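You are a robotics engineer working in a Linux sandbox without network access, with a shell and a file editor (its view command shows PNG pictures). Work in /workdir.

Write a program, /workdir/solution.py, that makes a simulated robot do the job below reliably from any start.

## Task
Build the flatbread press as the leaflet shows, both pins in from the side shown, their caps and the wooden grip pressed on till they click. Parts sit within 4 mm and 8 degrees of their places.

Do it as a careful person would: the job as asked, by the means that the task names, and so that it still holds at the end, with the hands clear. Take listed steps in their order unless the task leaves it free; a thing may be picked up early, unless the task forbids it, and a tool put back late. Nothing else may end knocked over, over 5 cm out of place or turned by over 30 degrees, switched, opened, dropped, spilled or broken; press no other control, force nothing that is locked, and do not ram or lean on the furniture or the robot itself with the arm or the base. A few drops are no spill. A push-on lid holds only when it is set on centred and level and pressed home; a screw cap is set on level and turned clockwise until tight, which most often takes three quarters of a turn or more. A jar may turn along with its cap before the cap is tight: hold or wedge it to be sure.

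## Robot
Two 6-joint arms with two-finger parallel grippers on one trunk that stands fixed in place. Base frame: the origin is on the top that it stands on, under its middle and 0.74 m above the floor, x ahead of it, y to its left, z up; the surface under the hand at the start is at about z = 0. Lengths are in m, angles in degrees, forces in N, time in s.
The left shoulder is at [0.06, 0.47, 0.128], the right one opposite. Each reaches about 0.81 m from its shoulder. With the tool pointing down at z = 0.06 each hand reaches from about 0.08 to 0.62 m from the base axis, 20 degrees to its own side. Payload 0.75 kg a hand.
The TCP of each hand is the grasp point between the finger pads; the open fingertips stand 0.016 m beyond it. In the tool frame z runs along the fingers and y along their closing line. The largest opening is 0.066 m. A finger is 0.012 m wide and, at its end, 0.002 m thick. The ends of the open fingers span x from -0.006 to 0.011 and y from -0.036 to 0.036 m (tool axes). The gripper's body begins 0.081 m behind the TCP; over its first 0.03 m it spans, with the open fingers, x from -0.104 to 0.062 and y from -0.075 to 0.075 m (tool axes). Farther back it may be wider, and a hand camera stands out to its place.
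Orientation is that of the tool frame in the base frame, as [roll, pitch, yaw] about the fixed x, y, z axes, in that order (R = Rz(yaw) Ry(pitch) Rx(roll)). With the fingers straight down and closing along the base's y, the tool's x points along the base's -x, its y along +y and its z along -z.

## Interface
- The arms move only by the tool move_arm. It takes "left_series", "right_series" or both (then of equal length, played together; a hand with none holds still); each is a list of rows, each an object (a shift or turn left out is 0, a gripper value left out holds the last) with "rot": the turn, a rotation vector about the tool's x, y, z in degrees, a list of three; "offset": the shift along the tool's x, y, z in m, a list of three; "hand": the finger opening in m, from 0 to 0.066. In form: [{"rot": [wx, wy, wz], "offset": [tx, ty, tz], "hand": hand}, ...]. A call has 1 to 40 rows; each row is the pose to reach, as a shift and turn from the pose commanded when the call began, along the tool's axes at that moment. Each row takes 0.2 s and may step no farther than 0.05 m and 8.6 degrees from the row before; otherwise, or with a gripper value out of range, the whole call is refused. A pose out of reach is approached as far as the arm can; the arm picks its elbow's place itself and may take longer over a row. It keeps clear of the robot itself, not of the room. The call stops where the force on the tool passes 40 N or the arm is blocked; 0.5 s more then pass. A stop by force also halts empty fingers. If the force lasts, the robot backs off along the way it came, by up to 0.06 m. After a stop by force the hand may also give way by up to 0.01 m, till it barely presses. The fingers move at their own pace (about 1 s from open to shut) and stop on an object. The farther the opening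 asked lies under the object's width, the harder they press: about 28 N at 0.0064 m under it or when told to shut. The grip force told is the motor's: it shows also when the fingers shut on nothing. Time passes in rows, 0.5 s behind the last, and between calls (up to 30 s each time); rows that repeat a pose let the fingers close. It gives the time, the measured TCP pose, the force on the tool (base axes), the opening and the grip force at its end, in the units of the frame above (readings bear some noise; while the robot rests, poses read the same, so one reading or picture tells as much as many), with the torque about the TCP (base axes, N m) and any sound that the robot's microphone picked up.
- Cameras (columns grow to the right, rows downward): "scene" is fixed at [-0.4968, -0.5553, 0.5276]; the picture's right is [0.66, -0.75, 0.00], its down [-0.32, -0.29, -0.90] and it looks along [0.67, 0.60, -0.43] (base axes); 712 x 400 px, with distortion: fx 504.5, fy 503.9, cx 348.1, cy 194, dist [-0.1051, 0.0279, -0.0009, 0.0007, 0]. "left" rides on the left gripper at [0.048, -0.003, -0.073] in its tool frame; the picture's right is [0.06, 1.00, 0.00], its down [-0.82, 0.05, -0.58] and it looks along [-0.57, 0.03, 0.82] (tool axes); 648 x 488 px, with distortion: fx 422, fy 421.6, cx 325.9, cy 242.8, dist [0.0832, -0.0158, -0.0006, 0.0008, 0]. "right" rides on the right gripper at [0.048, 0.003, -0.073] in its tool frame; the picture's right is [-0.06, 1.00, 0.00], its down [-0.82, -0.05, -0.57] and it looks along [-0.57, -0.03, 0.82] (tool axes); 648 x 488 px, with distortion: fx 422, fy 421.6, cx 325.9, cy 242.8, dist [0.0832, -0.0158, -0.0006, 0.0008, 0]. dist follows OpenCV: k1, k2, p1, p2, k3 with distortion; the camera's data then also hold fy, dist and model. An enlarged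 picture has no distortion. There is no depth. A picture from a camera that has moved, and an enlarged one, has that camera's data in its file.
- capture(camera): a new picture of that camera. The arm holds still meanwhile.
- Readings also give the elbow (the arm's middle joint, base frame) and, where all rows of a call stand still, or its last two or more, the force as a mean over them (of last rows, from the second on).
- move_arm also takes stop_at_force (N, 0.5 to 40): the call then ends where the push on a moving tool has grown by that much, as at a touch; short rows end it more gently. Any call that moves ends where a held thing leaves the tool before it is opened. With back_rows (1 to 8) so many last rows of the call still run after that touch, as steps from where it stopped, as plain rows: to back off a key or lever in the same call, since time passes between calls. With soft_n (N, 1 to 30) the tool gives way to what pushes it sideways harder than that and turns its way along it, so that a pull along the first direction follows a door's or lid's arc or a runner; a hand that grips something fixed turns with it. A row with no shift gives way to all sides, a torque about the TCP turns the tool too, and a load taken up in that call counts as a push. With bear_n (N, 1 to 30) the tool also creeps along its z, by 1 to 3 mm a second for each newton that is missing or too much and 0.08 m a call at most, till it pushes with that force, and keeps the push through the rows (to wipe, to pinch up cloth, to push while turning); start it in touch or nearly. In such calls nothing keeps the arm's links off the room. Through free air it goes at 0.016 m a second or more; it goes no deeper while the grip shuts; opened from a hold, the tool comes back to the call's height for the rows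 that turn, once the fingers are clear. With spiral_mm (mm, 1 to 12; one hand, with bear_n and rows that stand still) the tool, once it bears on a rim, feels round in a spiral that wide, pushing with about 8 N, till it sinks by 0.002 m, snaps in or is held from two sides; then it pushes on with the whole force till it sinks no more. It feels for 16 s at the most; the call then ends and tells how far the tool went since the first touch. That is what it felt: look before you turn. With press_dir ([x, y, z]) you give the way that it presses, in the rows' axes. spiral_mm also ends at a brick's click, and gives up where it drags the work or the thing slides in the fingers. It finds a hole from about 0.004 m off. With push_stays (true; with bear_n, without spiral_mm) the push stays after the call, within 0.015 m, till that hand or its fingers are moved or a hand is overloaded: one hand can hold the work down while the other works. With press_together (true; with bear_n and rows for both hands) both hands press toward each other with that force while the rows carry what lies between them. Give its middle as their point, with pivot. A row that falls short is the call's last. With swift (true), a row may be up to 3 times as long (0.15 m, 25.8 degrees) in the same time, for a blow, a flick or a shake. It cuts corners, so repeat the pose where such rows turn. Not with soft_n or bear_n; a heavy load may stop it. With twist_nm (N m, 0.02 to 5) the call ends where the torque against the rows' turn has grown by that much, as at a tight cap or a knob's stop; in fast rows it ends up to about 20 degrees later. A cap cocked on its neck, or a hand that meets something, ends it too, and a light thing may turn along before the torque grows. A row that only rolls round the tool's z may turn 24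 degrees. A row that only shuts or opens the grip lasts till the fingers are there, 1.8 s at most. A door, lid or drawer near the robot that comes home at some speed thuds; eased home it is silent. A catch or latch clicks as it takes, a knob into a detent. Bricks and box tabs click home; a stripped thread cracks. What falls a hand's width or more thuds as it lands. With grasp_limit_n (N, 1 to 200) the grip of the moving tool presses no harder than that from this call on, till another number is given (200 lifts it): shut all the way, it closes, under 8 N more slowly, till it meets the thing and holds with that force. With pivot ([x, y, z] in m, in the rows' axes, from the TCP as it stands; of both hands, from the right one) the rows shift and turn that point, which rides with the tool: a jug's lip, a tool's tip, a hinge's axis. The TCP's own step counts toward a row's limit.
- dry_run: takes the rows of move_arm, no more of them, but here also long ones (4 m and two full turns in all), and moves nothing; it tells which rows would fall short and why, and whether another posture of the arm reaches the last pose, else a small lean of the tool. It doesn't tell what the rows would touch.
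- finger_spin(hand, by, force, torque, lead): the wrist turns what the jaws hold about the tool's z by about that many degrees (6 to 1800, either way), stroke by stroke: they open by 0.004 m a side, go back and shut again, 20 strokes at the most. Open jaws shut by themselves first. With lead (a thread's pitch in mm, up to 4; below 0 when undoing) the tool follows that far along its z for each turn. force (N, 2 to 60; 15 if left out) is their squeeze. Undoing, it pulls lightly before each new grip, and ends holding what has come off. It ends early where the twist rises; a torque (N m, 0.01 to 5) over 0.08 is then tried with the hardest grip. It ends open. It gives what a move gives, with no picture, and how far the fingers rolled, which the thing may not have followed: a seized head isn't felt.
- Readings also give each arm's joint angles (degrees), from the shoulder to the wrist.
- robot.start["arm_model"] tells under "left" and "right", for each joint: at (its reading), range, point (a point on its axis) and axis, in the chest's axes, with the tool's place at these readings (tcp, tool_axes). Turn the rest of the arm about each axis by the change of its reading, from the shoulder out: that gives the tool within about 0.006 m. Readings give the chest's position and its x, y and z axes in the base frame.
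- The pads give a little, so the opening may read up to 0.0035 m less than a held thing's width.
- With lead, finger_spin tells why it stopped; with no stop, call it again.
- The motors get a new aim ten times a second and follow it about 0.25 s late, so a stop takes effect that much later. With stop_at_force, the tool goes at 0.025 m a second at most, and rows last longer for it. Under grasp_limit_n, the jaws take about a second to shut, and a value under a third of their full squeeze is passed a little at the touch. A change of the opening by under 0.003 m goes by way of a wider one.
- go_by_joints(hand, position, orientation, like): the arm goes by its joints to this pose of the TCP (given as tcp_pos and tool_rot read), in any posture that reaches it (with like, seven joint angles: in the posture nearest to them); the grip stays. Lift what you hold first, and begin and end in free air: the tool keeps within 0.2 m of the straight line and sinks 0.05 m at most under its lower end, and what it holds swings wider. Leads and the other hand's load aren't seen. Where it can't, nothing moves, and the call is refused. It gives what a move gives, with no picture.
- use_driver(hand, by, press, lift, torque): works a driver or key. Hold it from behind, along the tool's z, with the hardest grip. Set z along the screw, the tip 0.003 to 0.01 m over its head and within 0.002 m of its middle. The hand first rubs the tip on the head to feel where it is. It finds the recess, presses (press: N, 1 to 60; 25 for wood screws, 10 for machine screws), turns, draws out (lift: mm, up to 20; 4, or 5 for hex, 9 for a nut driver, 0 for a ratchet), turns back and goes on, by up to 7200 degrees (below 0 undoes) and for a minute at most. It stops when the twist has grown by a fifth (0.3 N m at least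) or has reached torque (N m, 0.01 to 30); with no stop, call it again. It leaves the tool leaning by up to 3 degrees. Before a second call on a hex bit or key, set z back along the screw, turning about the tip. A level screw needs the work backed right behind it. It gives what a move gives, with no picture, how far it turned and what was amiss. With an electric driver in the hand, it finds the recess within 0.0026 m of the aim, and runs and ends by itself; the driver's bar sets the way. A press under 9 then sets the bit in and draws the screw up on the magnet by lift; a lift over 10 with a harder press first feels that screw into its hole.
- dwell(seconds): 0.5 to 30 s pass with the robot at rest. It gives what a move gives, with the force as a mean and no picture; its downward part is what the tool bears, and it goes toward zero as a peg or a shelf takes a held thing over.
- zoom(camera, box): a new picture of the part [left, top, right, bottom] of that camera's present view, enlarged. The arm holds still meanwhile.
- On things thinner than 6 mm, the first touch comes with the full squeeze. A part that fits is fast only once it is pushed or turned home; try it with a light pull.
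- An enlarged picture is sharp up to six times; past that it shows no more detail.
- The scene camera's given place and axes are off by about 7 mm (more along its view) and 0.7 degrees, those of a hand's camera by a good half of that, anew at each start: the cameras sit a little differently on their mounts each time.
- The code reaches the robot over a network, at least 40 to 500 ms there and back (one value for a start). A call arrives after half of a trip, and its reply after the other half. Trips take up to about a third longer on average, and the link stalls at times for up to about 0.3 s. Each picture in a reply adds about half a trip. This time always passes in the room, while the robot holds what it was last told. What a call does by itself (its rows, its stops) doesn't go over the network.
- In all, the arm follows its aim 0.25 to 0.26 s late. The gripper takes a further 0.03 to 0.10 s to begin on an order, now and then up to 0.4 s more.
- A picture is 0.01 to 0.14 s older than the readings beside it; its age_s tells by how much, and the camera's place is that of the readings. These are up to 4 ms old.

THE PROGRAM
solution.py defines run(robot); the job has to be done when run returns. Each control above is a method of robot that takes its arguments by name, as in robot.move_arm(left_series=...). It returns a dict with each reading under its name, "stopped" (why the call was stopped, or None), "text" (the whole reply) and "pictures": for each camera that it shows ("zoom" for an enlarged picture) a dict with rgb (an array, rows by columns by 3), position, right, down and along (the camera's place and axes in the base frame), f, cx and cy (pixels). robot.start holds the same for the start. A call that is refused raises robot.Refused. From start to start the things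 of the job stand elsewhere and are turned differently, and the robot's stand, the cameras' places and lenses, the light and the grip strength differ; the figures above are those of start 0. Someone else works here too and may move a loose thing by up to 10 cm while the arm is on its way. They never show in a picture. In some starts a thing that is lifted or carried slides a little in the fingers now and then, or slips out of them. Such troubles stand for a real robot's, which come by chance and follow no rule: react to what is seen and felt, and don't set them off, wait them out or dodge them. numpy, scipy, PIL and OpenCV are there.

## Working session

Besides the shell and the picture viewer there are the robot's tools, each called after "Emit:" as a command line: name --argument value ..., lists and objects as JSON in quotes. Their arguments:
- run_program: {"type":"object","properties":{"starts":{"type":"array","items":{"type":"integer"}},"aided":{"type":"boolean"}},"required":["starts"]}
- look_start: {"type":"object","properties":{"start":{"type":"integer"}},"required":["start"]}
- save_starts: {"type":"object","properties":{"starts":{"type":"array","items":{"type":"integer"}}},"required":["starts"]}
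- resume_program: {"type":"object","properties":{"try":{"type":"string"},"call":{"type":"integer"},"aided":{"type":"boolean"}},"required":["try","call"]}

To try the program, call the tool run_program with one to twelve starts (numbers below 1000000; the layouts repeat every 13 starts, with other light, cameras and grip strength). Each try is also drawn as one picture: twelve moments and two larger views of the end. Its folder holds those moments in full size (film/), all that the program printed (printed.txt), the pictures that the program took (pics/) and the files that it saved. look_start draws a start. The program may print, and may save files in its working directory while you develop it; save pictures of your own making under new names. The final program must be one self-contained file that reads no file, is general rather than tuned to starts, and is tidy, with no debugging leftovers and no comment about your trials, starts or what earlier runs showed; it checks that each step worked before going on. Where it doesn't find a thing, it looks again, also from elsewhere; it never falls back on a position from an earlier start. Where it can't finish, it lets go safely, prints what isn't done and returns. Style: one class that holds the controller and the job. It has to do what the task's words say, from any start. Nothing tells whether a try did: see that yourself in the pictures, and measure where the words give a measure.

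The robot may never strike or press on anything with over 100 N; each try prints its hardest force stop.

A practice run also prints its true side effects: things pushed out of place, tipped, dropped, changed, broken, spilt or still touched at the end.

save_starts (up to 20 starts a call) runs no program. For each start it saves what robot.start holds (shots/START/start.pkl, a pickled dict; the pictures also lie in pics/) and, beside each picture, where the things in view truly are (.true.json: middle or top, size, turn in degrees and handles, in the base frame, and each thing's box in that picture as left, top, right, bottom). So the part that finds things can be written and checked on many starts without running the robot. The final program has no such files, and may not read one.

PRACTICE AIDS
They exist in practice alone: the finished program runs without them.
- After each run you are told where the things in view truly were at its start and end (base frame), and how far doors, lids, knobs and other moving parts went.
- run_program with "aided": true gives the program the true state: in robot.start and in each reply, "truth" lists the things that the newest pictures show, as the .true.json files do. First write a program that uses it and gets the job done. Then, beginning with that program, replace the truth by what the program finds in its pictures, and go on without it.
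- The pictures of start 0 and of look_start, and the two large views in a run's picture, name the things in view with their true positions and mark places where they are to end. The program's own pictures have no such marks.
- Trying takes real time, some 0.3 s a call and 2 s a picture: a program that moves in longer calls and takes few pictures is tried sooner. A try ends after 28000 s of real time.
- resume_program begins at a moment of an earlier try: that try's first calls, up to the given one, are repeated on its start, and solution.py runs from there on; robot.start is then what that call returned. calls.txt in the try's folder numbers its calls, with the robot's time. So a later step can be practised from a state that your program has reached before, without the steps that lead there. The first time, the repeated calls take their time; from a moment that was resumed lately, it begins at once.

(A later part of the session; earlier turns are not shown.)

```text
#477    look [-12.7  -0.1   0.6] [ 1.5 -0.1 -1.3] 0.99(141) 1.00(18) 0.99(129) | 0.93(286) 0.92(86) 0.94(83)
#480    look [-7.2 -0.5 -1.1] [ 1.4 -0.8 -0.7] 0.94(146) 0.77(22) 1.00(128) | 0.92(262) 0.85(61) 0.94(71)
#483    look [-6.7 -1.  -0.8] [ 1.3 -0.9 -0.7] 0.88(150) 0.44(27) 0.98(128) | 0.96(260) 1.00(57) 0.97(70)
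#491    look [-4.8  0.9  2.6] [ 1.  -1.2  0.2] 0.94(140) 0.74(19) 0.98(129) | 0.90(71) 0.83(30) 0.86(36)
#495 press [-4.7  1.3  3.2]
   #499 move_arm heard: snap
#505 judge high pin 0.94(72) [ 0.2  0.4 -0.8] high cap 0.96(192) [ 2.9  0.3 -0.3] swing 0.9
#507 state base [243.7 -19.5 -0.5 | 0.2 -0.1 124.5] high pin [0.2 0.4 -0.8 | -0.0 0.3 -0.5] high cap [2.7 -0.2 -1.0 | 3.8 0.1 -0.3]
#507 == mount grip t=892 cpu=145
#511 grasp grip [-33.8 138.5 13.7 | -0.2 -0.0 -28.7] [-7.2 0.0 10.6 | 180.0 15.0 180.0] margin 22
#520 take left grip True 23.0 m=0.90 [-4.7 0.0 11.7 | 179.7 -14.9 179.9]
#530    look [-43.5   1.9   0.3] [ 1.9  0.5 -0.1] 0.85(455) 0.85(144) 0.96(180) | 0.95(398) 0.95(172) 0.90(169)
#533    look [-39.4  -0.2   0.8] [ 0.3 -0.3 -0.4] 0.88(452) 0.83(123) 0.95(178) | 0.94(399) 0.92(171) 0.87(163)
#539    look [-28.8  -0.2  -0.4] [ 0.6  0.2 -0.2] 0.94(249) 0.90(126) 0.98(173) | 0.95(261) 0.93(161) 0.89(155)
#542    look [-24.3  -0.1  -0.2] [ 0.4  0.5 -0.2] 0.93(221) 0.90(112) 0.98(171) | 0.94(223) 0.92(128) 0.87(150)
#546    look [-16.6  -0.1  -0.3] [ 0.2  0.3 -0.4] 0.91(178) 0.86(85) 0.97(177) | 0.97(168) 0.96(96) 0.89(153)
#550    look [-8.8 -0.2 -0.2] [ 0.2  0.4 -0.3] 0.95(127) 1.00(58) 0.96(179) | 0.98(151) 0.98(79) 0.89(147)
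#554    look [-3.7 -0.1 -0.2] [ 0.4  0.5 -0.2] 0.99(115) 0.98(65) 0.94(181) | 0.96(150) 0.94(80) 0.88(138)
#554 press [-3.7 -0.1 -0.2]
   #557 move_arm heard: snap
#560    look [ 0.6 -0.2  0.4] [-0.8  0.1  0.3] 0.97(83) 0.98(49) 0.93(187) | 0.99(122) 0.99(54) 0.88(134)
#563    look [-0.6  0.   0.1] [-0.7  0.3  0.1] 0.94(82) 1.00(40) 0.95(187) | 0.96(189) 0.94(90) 0.92(135)
#568 judge high cap 0.00(0) [-0. -0.  0.] grip 0.93(424) [-0.6 -0.1  0.1] swing 0.3
#570 state base [245.6 -20.7 -0.5 | -0.2 -0.1 124.2] high cap [-0.0 -0.0 -0.0 | -0.0 -0.0 -0.0] grip [0.5 -0.3 0.5 | -1.7 -0.1 -0.1]
#570 review
#576 judge high cap 0.00(0) [-0. -0. -0.] grip 0.84(237) [ 0.4 -0.1  0.1] swing 0.4
The press is built.
#577 end t=1014 cpu=162 rss=194

start 50: the program ran to its end; ended at 958 s after 670 calls; force stops 1, the hardest at 40 N; side effects: none; picture: runs/041_start50/film.png
truly, at the start (base frame, m): press base middle [0.191, 0.037, 0.033], turned 0.0 degrees; press plate middle [0.04, -0.286, 0.013], turned -41.0 degrees; press lever middle [0.051, 0.212, 0.008], turned 97.0 degrees; hinge pin middle [0.192, 0.326, 0.016], turned 180.0 degrees; hinge pin middle [0.128, 0.326, 0.016], turned 180.0 degrees; wooden grip middle [-0.039, 0.307, 0.012], turned 110.0 degrees; pin cap middle [0.195, -0.11, 0.01], turned 148.0 degrees; pin cap middle [0.254, -0.201, 0.01], turned -164.0 degrees
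truly, at the end (base frame, m): press base middle [0.194, 0.054, 0.033], turned 20.0 degrees; press plate middle [0.189, 0.069, 0.033], turned 20.0 degrees; press lever middle [0.189, 0.068, 0.054], turned 19.0 degrees; hinge pin middle [0.163, 0.145, 0.033], turned 110.0 degrees; hinge pin middle [0.228, -0.037, 0.053], turned 110.0 degrees; wooden grip middle [0.146, 0.192, 0.054], turned 19.0 degrees; pin cap middle [0.197, -0.048, 0.053], turned 110.0 degrees; pin cap middle [0.132, 0.134, 0.033], turned 110.0 degrees
0.5] 0.98(174) 0.94(53) 0.99(121) | 0.95(384) 0.94(142) 0.89(125)
#563    look [-13.1   0.8  -0.2] [ 0.8  0.2 -0.2] 0.99(144) 0.96(23) 1.00(121) | 0.97(255) 1.00(60) 0.94(99)
#566    look [-13.3   0.1  -0.5] [ 0.4  0.3 -0.3] 0.98(183) 1.00(25) 0.99(121) | 0.97(253) 1.00(61) 0.94(97)
#569    look [-6.8 -1.2 -0.2] [ 0.2 -0.5  0. ] 0.95(150) 1.00(25) 1.00(121) | 0.96(236) 1.00(47) 0.91(72)
#577    look [-7.   0.3  1.7] [ 0.1 -0.3 -0. ] 0.97(155) 0.92(24) 0.97(121) | 0.98(116) 1.00(24) 0.00(0)
#582 press [-7.2  0.5  1.9]
   #584 move_arm heard: snap
#590 judge high pin 0.87(60) [-0.1  0.2 -0.7] high cap 0.95(187) [ 2.1  0.2 -0.2] swing -2.4
#592 state base [196.2 54.3 0.4 | -0.1 -0.3 110.6] high pin [-0.1 0.2 -0.7 | 0.0 0.2 0.1] high cap [2.1 0.1 -0.8 | 5.9 0.1 -0.1]
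#592 == mount grip t=851 cpu=138
 lw 24#599 grasp grip [-38.5 304.7 10.9 | 0.1 0.1 21.2] [-7.2 0.0 10.6 | 180.0 15.0 180.0] margin 22
#610 take left grip True 22.3 m=0.91 [-4.6 0.0 12.1 | 180.0 -15.4 179.8]
#620    look [-40.4   1.5  -4. ] [-0.2  4.8 -0. ] 0.88(430) 0.92(160) 0.94(169) | 0.95(342) 0.97(152) 0.88(159)
#623    look [-39.   -0.1   1.4] [-0.1 -0.6 -0.2] 0.85(540) 0.92(130) 0.96(168) | 0.96(395) 0.96(171) 0.89(163)
#629    look [-28.9   0.2   0.5] [-0.1 -0.9 -0.5] 0.93(211) 0.93(111) 0.99(159) | 0.98(219) 0.99(146) 0.89(157)
#632    look [-24.4   0.1  -0.8] [ 0.1 -0.6 -0.5] 0.94(204) 0.96(113) 0.96(162) | 0.96(197) 0.97(126) 0.93(153)
#635    look [-24.    0.   -0.3] [-0.2 -0.3 -0.5] 0.92(179) 0.92(109) 0.96(162) | 0.98(201) 0.98(128) 0.92(153)
#638    look [-19.3   0.    0.6] [-0.1 -1.4 -0.5] 0.92(153) 0.91(88) 0.99(165) | 0.99(188) 0.99(119) 0.94(157)
#642    look [-11.1   0.1   0.6] [ 0.1 -1.  -0.4] 0.95(136) 0.97(76) 0.97(166) | 0.96(167) 0.98(103) 0.95(153)
#646    look [-2.4 -0.3  0.8] [ 0.1 -0.7 -0.6] 0.92(104) 0.96(57) 0.94(175) | 0.95(148) 0.98(91) 0.96(141)
#646 press [-2.4 -0.3  0.8]
   #648 move_arm heard: snap
#651    look [-0.5 -0.2  0.3] [ 0.4  0.3 -0. ] 0.89(102) 0.96(56) 0.91(178) | 0.96(148) 0.99(91) 0.95(139)
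#654    look [-0.3 -0.2  0.3] [ 0.2  0.2 -0. ] 0.84(110) 0.95(57) 0.91(178) | 0.96(159) 0.98(91) 0.95(139)
#659 judge high cap 0.00(0) [-0. -0. -0.] grip 0.93(419) [-0.6 -0.1  0.2] swing -0.6
#663 state base [197.7 54.3 -1.9 | 0.1 0.1 110.4] high cap [-0.0 -0.0 0.0 | 0.0 0.0 -0.0] grip [0.3 0.7 0.3 | -0.9 -0.3 -0.3]
#663 review
#669 judge high cap 0.00(0) [-0. -0. -0.] grip 0.84(234) [ 0.3 -0.1  0.1] swing -0.6
The press is built.
#670 end t=958 cpu=150 rss=243

start 51: the program ran to its end; ended at 809 s after 660 calls; force stops 0; side effects: none; picture: runs/041_start51/film.png
truly, at the start (base frame, m): press base middle [0.15, -0.006, 0.033], turned -5.0 degrees; press plate middle [0.067, -0.26, 0.013], turned -80.0 degrees; press lever middle [0.056, 0.235, 0.008], turned 91.0 degrees; hinge pin middle [0.192, 0.326, 0.016], turned 180.0 degrees; hinge pin middle [0.128, 0.326, 0.016], turned 180.0 degrees; wooden grip middle [0.064, 0.182, 0.012], turned 76.0 degrees; pin cap middle [0.272, -0.097, 0.01], turned 159.0 degrees; pin cap middle [0.249, -0.188, 0.01], turned 152.0 degrees
truly, at the end (base frame, m): press base middle [0.169, -0.008, 0.033], turned -24.0 degrees; press plate middle [0.176, 0.006, 0.033], turned -24.0 degrees; press lever middle [0.175, 0.005, 0.054], turned -24.0 degrees; hinge pin middle [0.21, 0.079, 0.033], turned 66.0 degrees; hinge pin middle [0.131, -0.097, 0.053], turned 66.0 degrees; wooden grip middle [0.229, 0.125, 0.054], turned -24.0 degrees; pin cap middle [0.18, 0.092, 0.033], turned 66.0 degrees; pin cap middle [0.101, -0.084, 0.053], turned -114.0 degrees
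0.92(182) 0.98(47) 0.98(113)
#551    look [-12.2   0.1  -0.2] [31.6  0.4  0. ] 0.93(179) 1.00(47) 0.99(113)
#553    look [-7.8 -0.7 -0. ] [31.4 -0.  -0.1] 0.97(186) 1.00(42) 0.99(113)
#555    look [-5.8 -0.4 -0.2] [31.  -0.5  0.1] 0.98(178) 1.00(43) 0.99(113)
#562    look [-4.8  0.8  0.1] [30.8 -0.9 -0.3] 0.89(171) 0.98(42) 0.97(114) | 0.87(323) 0.96(149) 0.00(0)
#566 press [-4.9  1.1  0.3]
   #568 move_arm heard: snap
#573 judge high pin 1.00(55) [-1.5  0.2 -0.9] high cap 0.98(186) [ 0.9  0.1 -0.1] swing -0.2
#577 state base [166.9 -7.7 0.3 | -0.1 -0.5 66.0] high pin [-1.5 0.2 -0.9 | -0.0 -0.3 0.2] high cap [2.4 -0.1 -1.1 | 29.0 0.8 0.3]
#577 == mount grip t=686 cpu=112
 lw 24#582 grasp grip [58.2 183.5 11.0 | -0.1 0.3 -14.2] [-7.2 0.0 10.6 | 180.0 15.0 180.0] margin 22
#596 take left grip True 23.5 m=0.91 [-4.5 -0.1 12.1 | 178.9 -15.1 -179.5]
#604 TRUTH cap off 12 {'centre': [0.101, -0.084, 0.053], 'size': [0.021, 0.021, 0.018], 'yaw': -114.0, 'tilt': 90, 'foot_top_z': [0.042, 0.065]}
#605    look [-42.8  -2.2 -11.2] [-0.1 10.1 -0.5] 0.74(554) 0.81(179) 0.94(171) | 0.88(364) 0.88(177) 0.89(170)
#608    look [-38.8   1.6  -0.2] [0.3 0.2 0. ] 0.71(580) 0.93(143) 0.92(173) | 0.88(366) 0.83(178) 0.90(172)
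#614    look [-28.7  -0.9  -0.6] [ 0.3 -0.2  0.3] 0.74(368) 0.91(105) 0.94(166) | 0.94(264) 0.92(164) 0.94(165)
#619    look [-28.9   0.1   0.1] [ 0.1 -0.1  0.4] 0.74(348) 0.95(101) 0.92(167) | 0.95(264) 0.92(164) 0.93(164)
#622    look [-23.8   0.5   0.2] [0.2 0.  0.2] 0.76(307) 0.99(90) 0.92(170) | 0.95(227) 0.91(128) 0.93(163)
#626    look [-16.4  -0.4   0.4] [0.8 0.  0.1] 0.79(254) 0.99(76) 0.92(169) | 0.98(212) 0.97(112) 0.94(162)
#630    look [-9.6  0.1 -0.4] [0.  0.3 0.2] 0.83(229) 0.99(77) 0.91(178) | 0.98(203) 1.00(98) 0.94(162)
#634    look [-3.4  0.2 -0.3] [ 0.5 -0.4  0.3] 0.83(210) 1.00(66) 0.92(183) | 0.99(170) 0.99(90) 0.94(152)
#634 press [-3.4  0.2 -0.3]
   #639 move_arm heard: snap
#642    look [ 0.3 -0.1 -0.1] [-0.3 -0.1 -0.1] 0.86(176) 1.00(57) 0.91(185) | 0.99(131) 1.00(54) 0.95(144)
#645    look [ 0.3 -0.   0.1] [0.2 0.1 0. ] 0.89(154) 1.00(58) 0.91(186) | 0.99(157) 1.00(54) 0.95(144)
#650 judge high cap 0.00(0) [-0.  0.  0.] grip 0.91(419) [ 0.3  0.1 -0.2] swing -0.6
#652 state base [163.2 -9.8 -0.5 | -0.6 0.2 66.3] high cap [0.0 -0.0 0.0 | -0.0 -0.0 -0.0] grip [0.3 0.7 0.6 | 0.3 0.2 -0.3]
#652 review
#658 judge high cap 0.00(0) [-0.  0. -0.] grip 0.82(234) [-0.9 -0.1 -0. ] swing -0.1
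The press is built.
#660 end t=809 cpu=146 rss=201
```

```bash
cd /workdir; ls; wc -l src/*.py; ls runs | tail -30
```

```text
dev
old
pics
runs
shots
solution.py
src
start0
   178 src/a_geom.py
   213 src/b_parts.py
   100 src/c_arm.py
   265 src/d_vision.py
   284 src/e_move.py
   238 src/f_look.py
   169 src/g_hold.py
   141 src/h_site.py
   322 src/i_steps.py
  1910 total
032_start29
032_start30
032_start31
032_start32
032_start33
032_start34
032_start35
032_start36
032_start37
033_start28
034_start28
035_start28
036_start38
036_start39
037_start38
038_start38
039_start38
040_start38
041_start40
041_start41
041_start42
041_start43
041_start44
041_start45
041_start46
041_start47
041_start48
041_start49
041_start50
041_start51
```

```bash
cd /workdir; cat src/a_geom.py src/b_parts.py src/c_arm.py
```

```text
"""Builds the flatbread press with two arms, guided by shapes fitted to the camera pictures."""
import re
from functools import lru_cache
from heapq import heappop, heappush
from itertools import accumulate, groupby, product, takewhile
from types import SimpleNamespace as Bag

import cv2
import numpy as np
from scipy.optimize import least_squares
from scipy.spatial import ConvexHull
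from scipy.spatial.transform import Rotation

MM = 0.001
DEG = np.pi / 180
EYE = np.eye(4)
inv = np.linalg.inv
norm = np.linalg.norm


# ---------------------------------------------------------------- poses

def pose(position=(0, 0, 0), rotation=np.eye(3)):
    T = np.eye(4)
    T[:3, :3], T[:3, 3] = rotation, position
    return T


def shift(x=0.0, y=0.0, z=0.0):
    """A shift given in millimetres."""
    return pose((x * MM, y * MM, z * MM))


def turn(axis, degrees):
    return from_twist(np.eye(6)[3 + "xyz".index(axis)] * degrees * DEG)


def on_table(x, y, yaw, z=0.0):
    return pose((x, y, z)) @ turn("z", yaw)


def level(T):
    """The pose on the table that lies under a pose."""
    return on_table(*T[:2, 3], yaw_of(T))


def pointing(heading, tilt=0):
    """The tool with its camera facing the heading and its fingers down, leaning ahead by the tilt."""
    return turn("z", heading) @ turn("y", 180 - tilt)


def apply(T, points):
    return np.asarray(points, float) @ T[..., :3, :3].swapaxes(-1, -2) + (T[:3, 3] if T.ndim == 2 else T[:, None, :3, 3])


def from_twist(v):
    return pose(v[:3], cv2.Rodrigues(np.array(v[3:], float))[0])


def to_twist(T):
    return np.concatenate([T[..., :3, 3], Rotation.from_matrix(T[..., :3, :3]).as_rotvec()], -1)


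def apart(A, B):
    """Distance in millimetres and angle in degrees between two poses."""
    twist = to_twist(inv(A) @ B)
    return norm(twist[..., :3], axis=-1) / MM, norm(twist[..., 3:], axis=-1) / DEG


def adjoint(T):
    R = T[:3, :3]
    return np.block([[R, np.cross(T[:3, 3], R.T).T], [np.zeros((3, 3)), R]])


def yaw_of(T):
    return np.arctan2(T[1, 0], T[0, 0]) / DEG


def wrap(degrees):
    return (degrees + 180) % 360 - 180


def unit(v):
    return v / (norm(v, axis=-1, keepdims=True) + 1e-12)


def spread(mm, degrees):
    """Six standard deviations of a pose, from millimetres and degrees."""
    return np.r_[np.ones(3) * mm * MM, np.ones(3) * degrees * DEG]


# ---------------------------------------------------------------- shapes (given in mm)

def solid(points, rounding=0.0, trust=1.0):
    """A convex body: its planes, and its edges with the normals of the faces beside them."""
    points = np.asarray(points, float) * MM
    hull = ConvexHull(points)
    normals, edges = hull.equations[:, :3], {}
    for i, (corners, neighbours) in enumerate(zip(hull.simplices, hull.neighbors)):
        for k, j in enumerate(neighbours):
            if i < j and normals[i] @ normals[j] < 0.99999:
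                a, b = sorted(np.delete(corners, k))
                edges[a, b] = np.r_[points[a], points[b], normals[i], normals[j]]
    first = np.unique(hull.equations.round(5) + 0.0, axis=0, return_index=True)[1]
    return Bag(points=points, planes=hull.equations[first], rounding=rounding * MM, trust=trust,
               edges=np.array([edges[k] for k in sorted(edges)]))


def block(xs, ys, zs, rounding=0.5, trust=1.0):
    return solid(list(product(xs, ys, zs)), rounding, trust)


def lathe(profile, sides, axis="x", trust=1.0):
    """A round or polygonal body from (place along the axis, radius) pairs."""
    angles = (np.arange(sides) + 0.5) * 2 * np.pi / sides
    points = np.array([(h, r * np.cos(a), r * np.sin(a)) for h, r in profile for a in angles])
    return solid(points if axis == "x" else points[:, [1, 2, 0]], trust=trust)


def rod(a, b, radius):
    u, v = np.linalg.svd([np.subtract(b, a)])[2][1:]
    return solid([end + radius * (u * np.cos(t) + v * np.sin(t)) for end in (a, b) for t in np.arange(10) * np.pi / 5])


def line(points, normal, trust):
    """Edges that lie in a flat face."""
    points = np.asarray(points, float) * MM
    return Bag(edges=np.c_[points[:-1], points[1:], np.tile(normal, (len(points) - 1, 2))], rounding=0.0, trust=trust, planes=None)


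def rim(centre, normal, radius, sides=24):
    """The mouth of a level hole."""
    angles = (np.arange(sides + 1) + 0.5)[:, None] * 2 * np.pi / sides
    return line(centre + radius * (np.cos(angles) * np.cross(normal, (0, 0, 1)) + np.sin(angles) * (0, 0, 1)), normal, 0.6)


def shape(*pieces, spacing=0.97):
    """Joins solids and lines into one shape with points strewn along all its edges."""
    rows = []
    for k, piece in enumerate(pieces):
        for a, b, n1, n2 in piece.edges.reshape(-1, 4, 3):
            count = int(norm(b - a) / (spacing * MM)) + 1
            along = (np.arange(count)[:, None] + 0.5) / count
            rest = np.r_[unit(b - a), n1, n2, piece.rounding, piece.trust, k, piece.planes is None]
            rows.append(np.c_[a + along * (b - a), np.tile(rest, (count, 1))])
    rows = np.vstack(rows)
    n1, n2 = rows[:, 6:9], rows[:, 9:12]
    bend = (n1 * n2).sum(1)
    solids = [(k, piece) for k, piece in enumerate(pieces) if piece.planes is not None]
    skin = np.vstack([piece.points for _, piece in solids] + [rows[:, :3]])
    return Bag(core=rows[:, :3] - rows[:, 12:13] * (n1 + n2) / (1 + bend[:, None]), tangent=rows[:, 3:6], n1=n1, n2=n2,
               rounding=rows[:, 12], trust=rows[:, 13], owner=rows[:, 14], sharp=(bend < 0.8) | (rows[:, 15] > 0),
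               solids=solids, skin=skin[np.unique(np.floor(skin / (9 * MM)), axis=0, return_index=True)[1]])


def gap(form, placed, points, far=0.04):
    """How far each point lies outside the placed shape, up to a distance that counts as far."""
    local, result = apply(inv(placed), points), np.full(len(points), far)
    close = np.flatnonzero(((local > form.skin.min(0) - far) & (local < form.skin.max(0) + far)).all(1))
    for _, piece in form.solids:
        box = np.maximum(piece.points.min(0) - local[close], local[close] - piece.points.max(0)).max(1)
        near = close[box < far]
        result[near] = np.minimum(result[near], np.maximum(
            box[box < far], (local[near] @ piece.planes[:, :3].T + piece.planes[:, 3]).max(1)))
    return result


def hidden(form, eye, points, margin=0.0, owner=None):
    """Which of the points (in the shape's frame) lie behind one of its solids."""
    result = np.zeros(len(points), bool)
    for k, piece in form.solids:
        start = piece.planes[:, :3] @ eye + piece.planes[:, 3] - margin
        slope = (points - eye) @ piece.planes[:, :3].T
        crossing = -start / np.where(np.abs(slope) < 1e-12, 1e-12, slope)
        enter = np.where(slope < 0, crossing, 0).max(1)
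        leave = np.where(slope < 0, 1, crossing).min(1)
        result |= (enter < np.minimum(leave, 1)) & (True if owner is None else owner != k)
    return result


# ---------------------------------------------------------------- the parts and the robot (mm)
# Each part's x is its working direction: to the low fork, the lug, the peg, the tip or the bore's mouth.

OPEN, SPARE = 66, 13    # the fingers' widest opening, and how much wider than a part they come down on it
FORK, CHEEK = 96.8, 19.9
LOW_HOLE, HIGH_HOLE, LUG_HOLE = 34.7, 54.1, 14.7
PEG_ROOT, PEG_END, PIN_TIP = 209.4, 235.4, 62.0


def base_shape():
    pieces = [lathe([(8, 78), (10, 80), (18, 80), (20, 78)], 72, "z", trust=0.6)]
    for end, height in ((1, LOW_HOLE), (-1, HIGH_HOLE)):
        pieces.append(block((end * 70, end * 108), (-15.7, 15.7), (8.5, 18), trust=0.3))
        for side in (1, -1):
            pieces.append(block((end * 85, end * 108.6), (side * 9, side * CHEEK), (8, height + 11.8)))
            pieces.append(rim((end * FORK, side * CHEEK, height), (0, side, 0), 4.5))
    return shape(*pieces)


def plate_shape():
    return shape(lathe([(0, 76), (4.9, 76)], 72, "z"), block((-50.3, 106.8), (-8, 8), (3, 26)),
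                 *[rim((FORK, 8 * side, LUG_HOLE), (0, side, 0), 4.5) for side in (1, -1)])


def lever_shape():
    form = shape(block((-10.6, PEG_ROOT), (-8, 8), (-8, 8)),
                 lathe([(PEG_ROOT, 3.7), (PEG_ROOT + 1.4, 5.1), (PEG_END - 1.4, 5.1), (PEG_END, 3.7)], 32),
                 *[rim((0, 8 * side, 0), (0, side, 0), 4.6) for side in (1, -1)])
    form.trust *= np.where((np.abs(form.core[:, 0] - 100 * MM) < 90 * MM), 0.2, 1)    # only its ends tell where it lies lengthwise
    return form


def pin_shape():
    return shape(lathe([(-8, 8.6), (-6.6, 10), (6.6, 10), (8, 8.6)], 32),
                 lathe([(8, 2.8), (9, 3.8), (PIN_TIP - 1, 3.8), (PIN_TIP, 2.8)], 32))


def rest_shape():
    """The wooden block that holds the pins, and the strap that it is screwed down by; its origin lies between their heads."""
    return shape(block((11.2, 56), (-48.4, 48.4), (-16, 1.8)), block((-10.5, 77), (-11.5, 11.5), (-16, -13), trust=0.5))


def joined(*members):
    """One shape made of several, each given with its pose and with how much its edges count."""
    return shape(*[solid(apply(T, piece.points) / MM, piece.rounding / MM, piece.trust * trust)
                   for form, T, trust in members for _, piece in form.solids], spacing=2)


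def socket_shape(half, groove, radius, bore, chamfer):
    """An eight-sided cap or grip: a solid piece and a bored piece with a groove between them."""
    pieces = [lathe([(a, radius - c), (a + c, radius), (b - c, radius), (b, radius - c)], 8)
              for a, b, c in ((-half, groove, chamfer), (groove, half, 0.7))]
    return shape(*pieces, rim((half, 0, 0), (1, 0, 0), bore, 8))


def on_leaflet(across, up):
    """A point of the printed face, from its lower edge's middle; the leaflet's x points to its back."""
    return up * np.cos(60 * DEG), across, 3 + up * np.sin(60 * DEG)


def leaflet_shape():
    rules = [((-200, up), (200, up)) for up in (94, 181, 268)] + [((0, 8), (0, 94))]
    rules += [((across, 94), (across, 268)) for across in (-100, 0, 100)]
    rules += [((-210, 0), (210, 0), (210, 300), (-210, 300), (-210, 0))]
    stand = [(x, y, z) for y in (-210, 210) for x, z in ((2, 0), (152, 262), (193, 0))]
    normal = (-np.sin(60 * DEG), 0, np.cos(60 * DEG))
    return shape(solid(stand, trust=0.0), *[line([on_leaflet(*p) for p in rule], normal, 1.0) for rule in rules], spacing=9)


def finger_pieces(side, opening):
    """One finger and its knuckle at an opening in millimetres, in the tool's frame."""
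    tip = [(x, side * (opening / 2 + y), 16) for x in (-0.9, 9) for y in (-0.1, 1.8)]
    root = [(x, side * (opening / 2 + y), -45) for x in (-23.6, 21) for y in (6.3, 29)]
    knuckle = [(x, side * (opening / 2 + y), z) for y in (9, 45) for x, z in ((19, -33), (28, -45), (28, -70), (3, -70))]
    return solid(tip + root), solid(knuckle, trust=0.0)


@lru_cache(maxsize=None)
def finger_shape(opening):
    return shape(*finger_pieces(1, opening), *finger_pieces(-1, opening), spacing=8)


def fingertip_shape(opening):
    """The fingers with only the outline of their ends to be looked for in pictures."""
    form = shape(*finger_pieces(1, opening), *finger_pieces(-1, opening))
    form.trust, form.sharp = form.trust * (form.core[:, 2] > -30 * MM), np.zeros_like(form.sharp)
    return form


def stand_shape(chains):
    """The trunk with its mast, and the feet of the arms."""
    feet = [rod((x, y, 0), (x, y, top), radius) for x, y in (chain.points[0, :2] / MM for chain in chains)
            for top, radius in ((15, 114), (80, 74), (150, 56))]
    return shape(rod((0, 0, 0), (0, 0, 42), 52), rod((0, 0, 0), (0, 0, 110), 37), rod((0, 0, 100), (-135, 0, 600), 22),
                 *feet, spacing=50)


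GRIPPER = shape(block((-26, 26), (-75, 75), (-100, -70)), block((-104, -48), (-24, 24), (-140, -100)),
                block((38, 62), (-11, 11), (-92, -66)), block((-40, 22), (-24, 24), (-150, -100)),
                block((-22, 22), (-36, 36), (-225, -150)), spacing=14)

# rests: the ways in which the thing can come to lie, on the bare table first; middle: of its bulk; width: between the fingers;
# match: the least share of its outline to be seen; colour: bounds of its tones against the table's; area: of its patch, in mm².
GREY, WOOD = ((-42, -18, 8), (60, 6, 33)), ((-80, 13, -70), (20, 48, -10))
KINDS = {
    "base": Bag(form=base_shape(), rests=[EYE], middle=(0, 0, 20), size=220, match=0.6, width=39.8,
                colour=((-150, -150, 34), (20, -8, 300)), area=(7000, 45000)),
    "plate": Bag(form=plate_shape(), rests=[EYE, shift(z=20)], middle=(3, 0, 8), size=180, match=0.66, width=16,
                 colour=GREY, area=(8000, 28000)),
    "lever": Bag(form=lever_shape(), rests=[shift(z=8), shift(z=HIGH_HOLE)], middle=(110, 0, 0), size=246, match=0.6, width=16,
                 colour=GREY, area=(1500, 8000)),
    "pin": Bag(form=pin_shape(), middle=(0, 0, 0), size=70, match=0.62, width=20,
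               rests=[shift(z=z) @ turn("y", pitch) for z, pitch in ((10.7, 6.5), (16, 0), (11.5, -14), (23, 0), (29, 24))],
               colour=((-300, -18, 6), (-35, 10, 33)), area=(120, 900)),
    "cap": Bag(form=socket_shape(9, -2.2, 10.55, 4.45, 0.6), rests=[shift(z=9.75), shift(z=9) @ turn("y", -90)], middle=(0, 0, 0),
               size=25, match=0.7, width=19.5, colour=((-150, 52, -40), (20, 300, 40)), area=(150, 1400)),
    "grip": Bag(form=socket_shape(34, 6.6, 13, 5.75, 1.4), rests=[shift(z=12)], middle=(0, 0, 0), size=68, match=0.7, width=24,
                colour=WOOD, area=(900, 3600)),
    "rest": Bag(form=rest_shape(), rests=[shift(z=16)], middle=(31, 0, 3), size=92, match=0.6, colour=WOOD, area=(1000, 7000)),
    "leaflet": Bag(form=leaflet_shape()),
}
GROOVES = shift(y=32), shift(y=-32)
FULL_REST = joined((KINDS["rest"].form, EYE, 1), *[(KINDS["pin"].form, groove, 1) for groove in GROOVES])
PARTS = "base", "plate", "low pin", "low cap", "lever", "high pin", "high cap", "grip"


def kind(name):
    return KINDS[name.split()[-1]]


def lying(place):
    """How freely a part that rests like this may lie elsewhere on its support."""
    upright = np.arange(3) == np.abs(place[2, :3]).argmax()
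    return spread(np.where(upright, 0.3, 30), np.where(upright, 20, 0.3))


PAD = shift(3.5, 0, 10)    # the middle of the finger pads' ends
BACK = shift(z=-40)        # from a grasp to where the hand waits before it


def fan(point, headings, tilts):
    """Poses of the tool in a part's frame, with the pads round a point of it (mm)."""
    return [shift(*point) @ pointing(heading, tilt) @ inv(PAD) for tilt in tilts for heading in headings]


# Where each part belongs on its mate, and so in the base's frame.
MATES = {"plate": ("base", shift(z=20)), "lever": ("base", shift(-FORK, 0, HIGH_HOLE)),
         "grip": ("lever", shift(PEG_ROOT + 34) @ turn("z", 180))}
for hinge, hole in (("low", (FORK, 0, LOW_HOLE)), ("high", (-FORK, 0, HIGH_HOLE))):
    MATES[hinge + " pin"] = "base", shift(*hole) @ shift(y=-CHEEK - 8) @ turn("z", 90)
    MATES[hinge + " cap"] = hinge + " pin", shift(PIN_TIP - 0.5) @ turn("z", 180)
SEATS = {"base": EYE}
for part_name in PARTS[1:]:
    SEATS[part_name] = SEATS[MATES[part_name][0]] @ MATES[part_name][1]

# grasps: those with which the part can be mounted, the plainest first; others: those that only serve to move it;
# spins, rolls: how the hand may be turned about the part's axis to take it, and to mount it;
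# nose: the point that meets its mate first; tail: the point steered after that; axis: the way it goes in;
# mouth, stop, enough: how far from its seat the two meet, the guiding ends, and it may stick;
# sight: how well it must be lined up; play: how it may lie once it is mounted.
ROLLS, LEANS, SLANTS = (0, 15, -15, 30, -30), (0, -10, 10, 20, -20), (0, 20, -20, 45, -45)
HANDLING = {
    "plate": Bag(grasps=fan((9, 0, 19), [0], LEANS), others=fan((9, 0, 19), [0, 180], SLANTS), spins=(0,), rolls=(0,),
                 nose=(FORK, 0, LUG_HOLE), tail=(FORK, 0, LUG_HOLE), axis=(0, 0, -1), mouth=23.5, stop=2.5, enough=3.5,
                 sight=(1.5, 0.5, 9), play=spread((2, 2, 0.2), (0.2, 0.2, 2))),
    "lever": Bag(grasps=fan((104, 0, 2), [180], LEANS), others=fan((104, 0, 2), [0, 180], SLANTS), spins=(0,), rolls=(0,),
                 nose=(0, 0, 0), tail=(0, 0, 0), axis=(0, 0, -1), mouth=20, stop=2.5, enough=3.5,
                 sight=(1.5, 0.5, 9), play=spread((2, 1, 0.3), (0.3, 0.2, 3))),
    "pin": Bag(grasps=fan((-3, 0, -0.7), [0], (10, 5, 0)) + fan((-5.5, 0, 0), [0], (-8, -15)),
               others=fan((-7, 0, 0), [0], [-25]) + fan((0, 0, 10.4), [90, -90], [0]) + fan((-4, 0, 0), [0, 180], SLANTS),
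               spins=(0, 14, -14, 24, -24), rolls=ROLLS,
               nose=(PIN_TIP, 0, 0), tail=(0, 0, 0), axis=(1, 0, 0), mouth=54, stop=2.5, enough=7,
               sight=(9, 0.7, 0.7), play=spread((5, 0.4, 0.5), (0.1, 0.5, 0.5))),
    "cap": Bag(grasps=fan((-1, 0, 1), [0], (25, 20, 30, 35, 15, 40, 10)), others=fan((0, 0, 1), [0, 180], SLANTS),
               spins=(0, 45, -45, 90, -90, 135, -135, 180), rolls=ROLLS,
               nose=(9, 0, 0), tail=(5, 0, 0), axis=(1, 0, 0), mouth=9.5, stop=6, enough=8.1,
               sight=(9, 0.6, 0.6), play=spread((3, 0.5, 0.5), (30, 1, 1))),
    "grip": Bag(grasps=fan((-8, 0, 0), [0], (15, 0, -15, 30, -30)), others=fan((0, 0, 0), [0, 180], SLANTS), spins=(0,), rolls=(0,),
                nose=(34, 0, 0), tail=(0, 0, 0), axis=(1, 0, 0), mouth=26, stop=3.5, enough=7,
                sight=(9, 0.6, 0.6), play=spread((5, 0.5, 0.5), (20, 0.5, 0.5))),
}

# Poses of the nearly shut hand whose fingertips back a pin's head, in the pin's frame.
NARROW = 7
BRACES = [(tip, shift(-8) @ turn("x", roll) @ pointing(heading, tilt) @ pose(-tip))
          for tip, heading, tilts in ((np.array((-0.9, 0, 16)) * MM, 0, (40, 50)), (np.array((9, 0, 16)) * MM, 180, (-25, -35)))
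          for roll in ROLLS + (45, -45) for tilt in tilts]


@lru_cache(maxsize=None)
def press_shape(mounted):
    """The base with the mounted parts in their seats."""
    return joined((kind("base").form, EYE, 1), *[(kind(name).form, SEATS[name], 0.2) for name in mounted])


def handling(name):
    return HANDLING[name.split()[-1]]


def grasps_of(name):
    return np.array(handling(name).grasps)


def short_of(name, distance):
    """The shift that leaves a part so many mm short of its seat."""
    return shift(*np.multiply(handling(name).axis, -distance))


def stroke(end, turned, driven):
    """How the base moves when it is dragged by one fork (end 1: the low one): like a cart with its axle beyond the middle."""
    return shift(-end * 55) @ turn("z", turned) @ shift(end * 55 + driven)


# ---------------------------------------------------------------- arm kinematics

PLAY = np.array([0.3, 0.65, 0.46, 0.18, 0.15, 0.25]) * DEG    # how far friction lets each joint trail its aim
CREEP = np.array([0.035, 0.03, 0.08, 0.2, 0.15, 0.01])        # share of that lag that it makes up in a second
STIFFNESS = np.array([1.0, 2.5, 2.6, 1.6, 0.5, 0.5]) / DEG    # of the joints, in N m for each radian


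def read_pose(reply, hand):
    return pose(reply[hand + "_tcp_pos"], Rotation.from_euler("xyz", reply[hand + "_tool_rot"], degrees=True).as_matrix())


def make_chain(start, hand):
    """The arm's six working joints as lines in the base frame, at the start's readings."""
    model = start["arm_model"][hand]
    chest = pose(start["chest position"], np.array(start["chest axes"]).T)
    used = [k for k, (low, high) in enumerate(model["range"]) if high > low]
    points = apply(chest, np.array(model["point"])[used])
    axes = unit(np.array(model["axis"])[used] @ chest[:3, :3].T)
    twists = np.zeros((6, 4, 4))
    twists[:, :3, :3], twists[:, :3, 3] = np.cross(np.eye(3), axes[:, None]), np.cross(points, axes)
    shoulder, elbow, wrist = points[[1, 2, 4]] / MM
    bones = [(k, shape(rod(a, b, 38), spacing=25)) for k, a, b in ((1, (shoulder + elbow) / 2, elbow), (2, elbow, wrist))]
    return Bag(used=used, at=np.array(model["at"])[used] * DEG, limits=np.array(model["range"])[used].T * DEG,
               points=points, axes=axes, twists=twists, bones=bones, tool=read_pose(start, hand))


def forward(chain, joints):
    """The tool's pose and the motion of each link, for one set of joint angles or many."""
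    angle = (joints - chain.at)[..., None, None]
    steps = EYE + np.sin(angle) * chain.twists + (1 - np.cos(angle)) * (chain.twists @ chain.twists)
    links = np.array(list(accumulate(np.moveaxis(steps, -3, 0), np.matmul)))
    return links[5] @ chain.tool, links


def jacobian(chain, joints):
    """The tool's twist, in its own axes, for a turn of each joint."""
    tool, links = forward(chain, joints)
    local = np.moveaxis(inv(tool) @ links, 0, -3)
    axes, points = ((local[..., :3, :3] @ v[..., None])[..., 0] for v in (chain.axes, chain.points))
    return np.concatenate([np.cross(points + local[..., :3, 3], axes), axes], -1).swapaxes(-1, -2)


def solve_joints(chain, goals, joints):
    """Joint angles near the given ones that put the tool at each goal, and whether they do."""
    joints = joints + np.zeros(goals.shape[:-2] + (6,))
    for _ in range(16):
        error = to_twist(inv(forward(chain, joints)[0]) @ goals)
        found = np.abs(error).max(-1) < 2e-5
        if found.all():
            break
        J = jacobian(chain, joints)
        step = np.linalg.solve(J.swapaxes(-1, -2) @ J + 1e-6 * np.eye(6), J.swapaxes(-1, -2) @ error[..., None])[..., 0]
        joints = joints + step / np.maximum(1, np.abs(step).max(-1, keepdims=True) / 0.3)
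    return joints, found


def first_guess(chain, goals):
    """An elbow-up posture turned toward each goal."""
    joints = np.array([0, 0, 80, 0, 100, 0]) * DEG + np.zeros(goals.shape[:-2] + (6,))
    wrist = (goals @ inv(chain.tool) @ np.r_[chain.points[4], 1])[..., :3] - chain.points[0]
    joints[..., 0] = np.arctan2(wrist[..., 1], wrist[..., 0]) * chain.axes[0, 2]
    rest = inv(forward(chain, joints)[0]) @ goals
    roll = np.arctan2(rest[..., 1, 0] - rest[..., 0, 1], rest[..., 0, 0] + rest[..., 1, 1])
    joints[..., 5] = roll * (chain.axes[5] @ chain.tool[:3, 2])
    return joints


def freedom(chain, joints):
    """Degrees left to the nearest joint limit, or to a stretched wrist or elbow; the elbow's last degrees give little reach."""
    low, high = chain.limits + np.array([[0, 0, 0, 75, 0, 0], [0, 0, 0, -75, 0, 0]]) * DEG
    low[[2, 4]] = 14 * DEG, 12 * DEG
    return np.minimum((joints - low) * (1, 1, 0.3, 1, 1, 1), high - joints).min(-1) / DEG


def between(corners, step=1.5):
    """Joint angles along straight stretches between the corners, a few degrees apart."""
    return np.vstack([corners[:1]] + [np.linspace(a, b, int(np.abs(b - a).max() / (step * DEG)) + 2)[1:]
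                                      for a, b in zip(corners, corners[1:])])


def wide_way(start, goal):
    """The corners of a way on which the arm swings and turns its wrist only while it is unfolded."""
    return [np.r_[joints[0], np.array([-20, 115, 0, 85]) * DEG, joints[5]] for joints in (start, goal)] + [goal]


def rows_for(arm, path):
    """The rows of a move that take an arm's aim through a row of postures."""
    twists = to_twist(inv(forward(arm.chain, arm.aim)[0]) @ forward(arm.chain, path)[0])
    for before, twist in zip(twists, twists[1:]):
        if norm(twist[3:] - before[3:]) > np.pi:    # past half a turn, keep turning the same way round
            twist[3:] *= 1 - 2 * np.pi / norm(twist[3:])
    return {arm.hand + "_series": [{"offset": v[:3].tolist(), "rot": (v[3:] / DEG).tolist(), "hand": float(arm.opening * MM)}
                                   for v in twists]}


def yielded(lead, play, seconds):
    """How far joints turn whose aims lead them by so much."""
    return lead - np.clip(lead, -play, play) * (1 - CREEP) ** seconds
```

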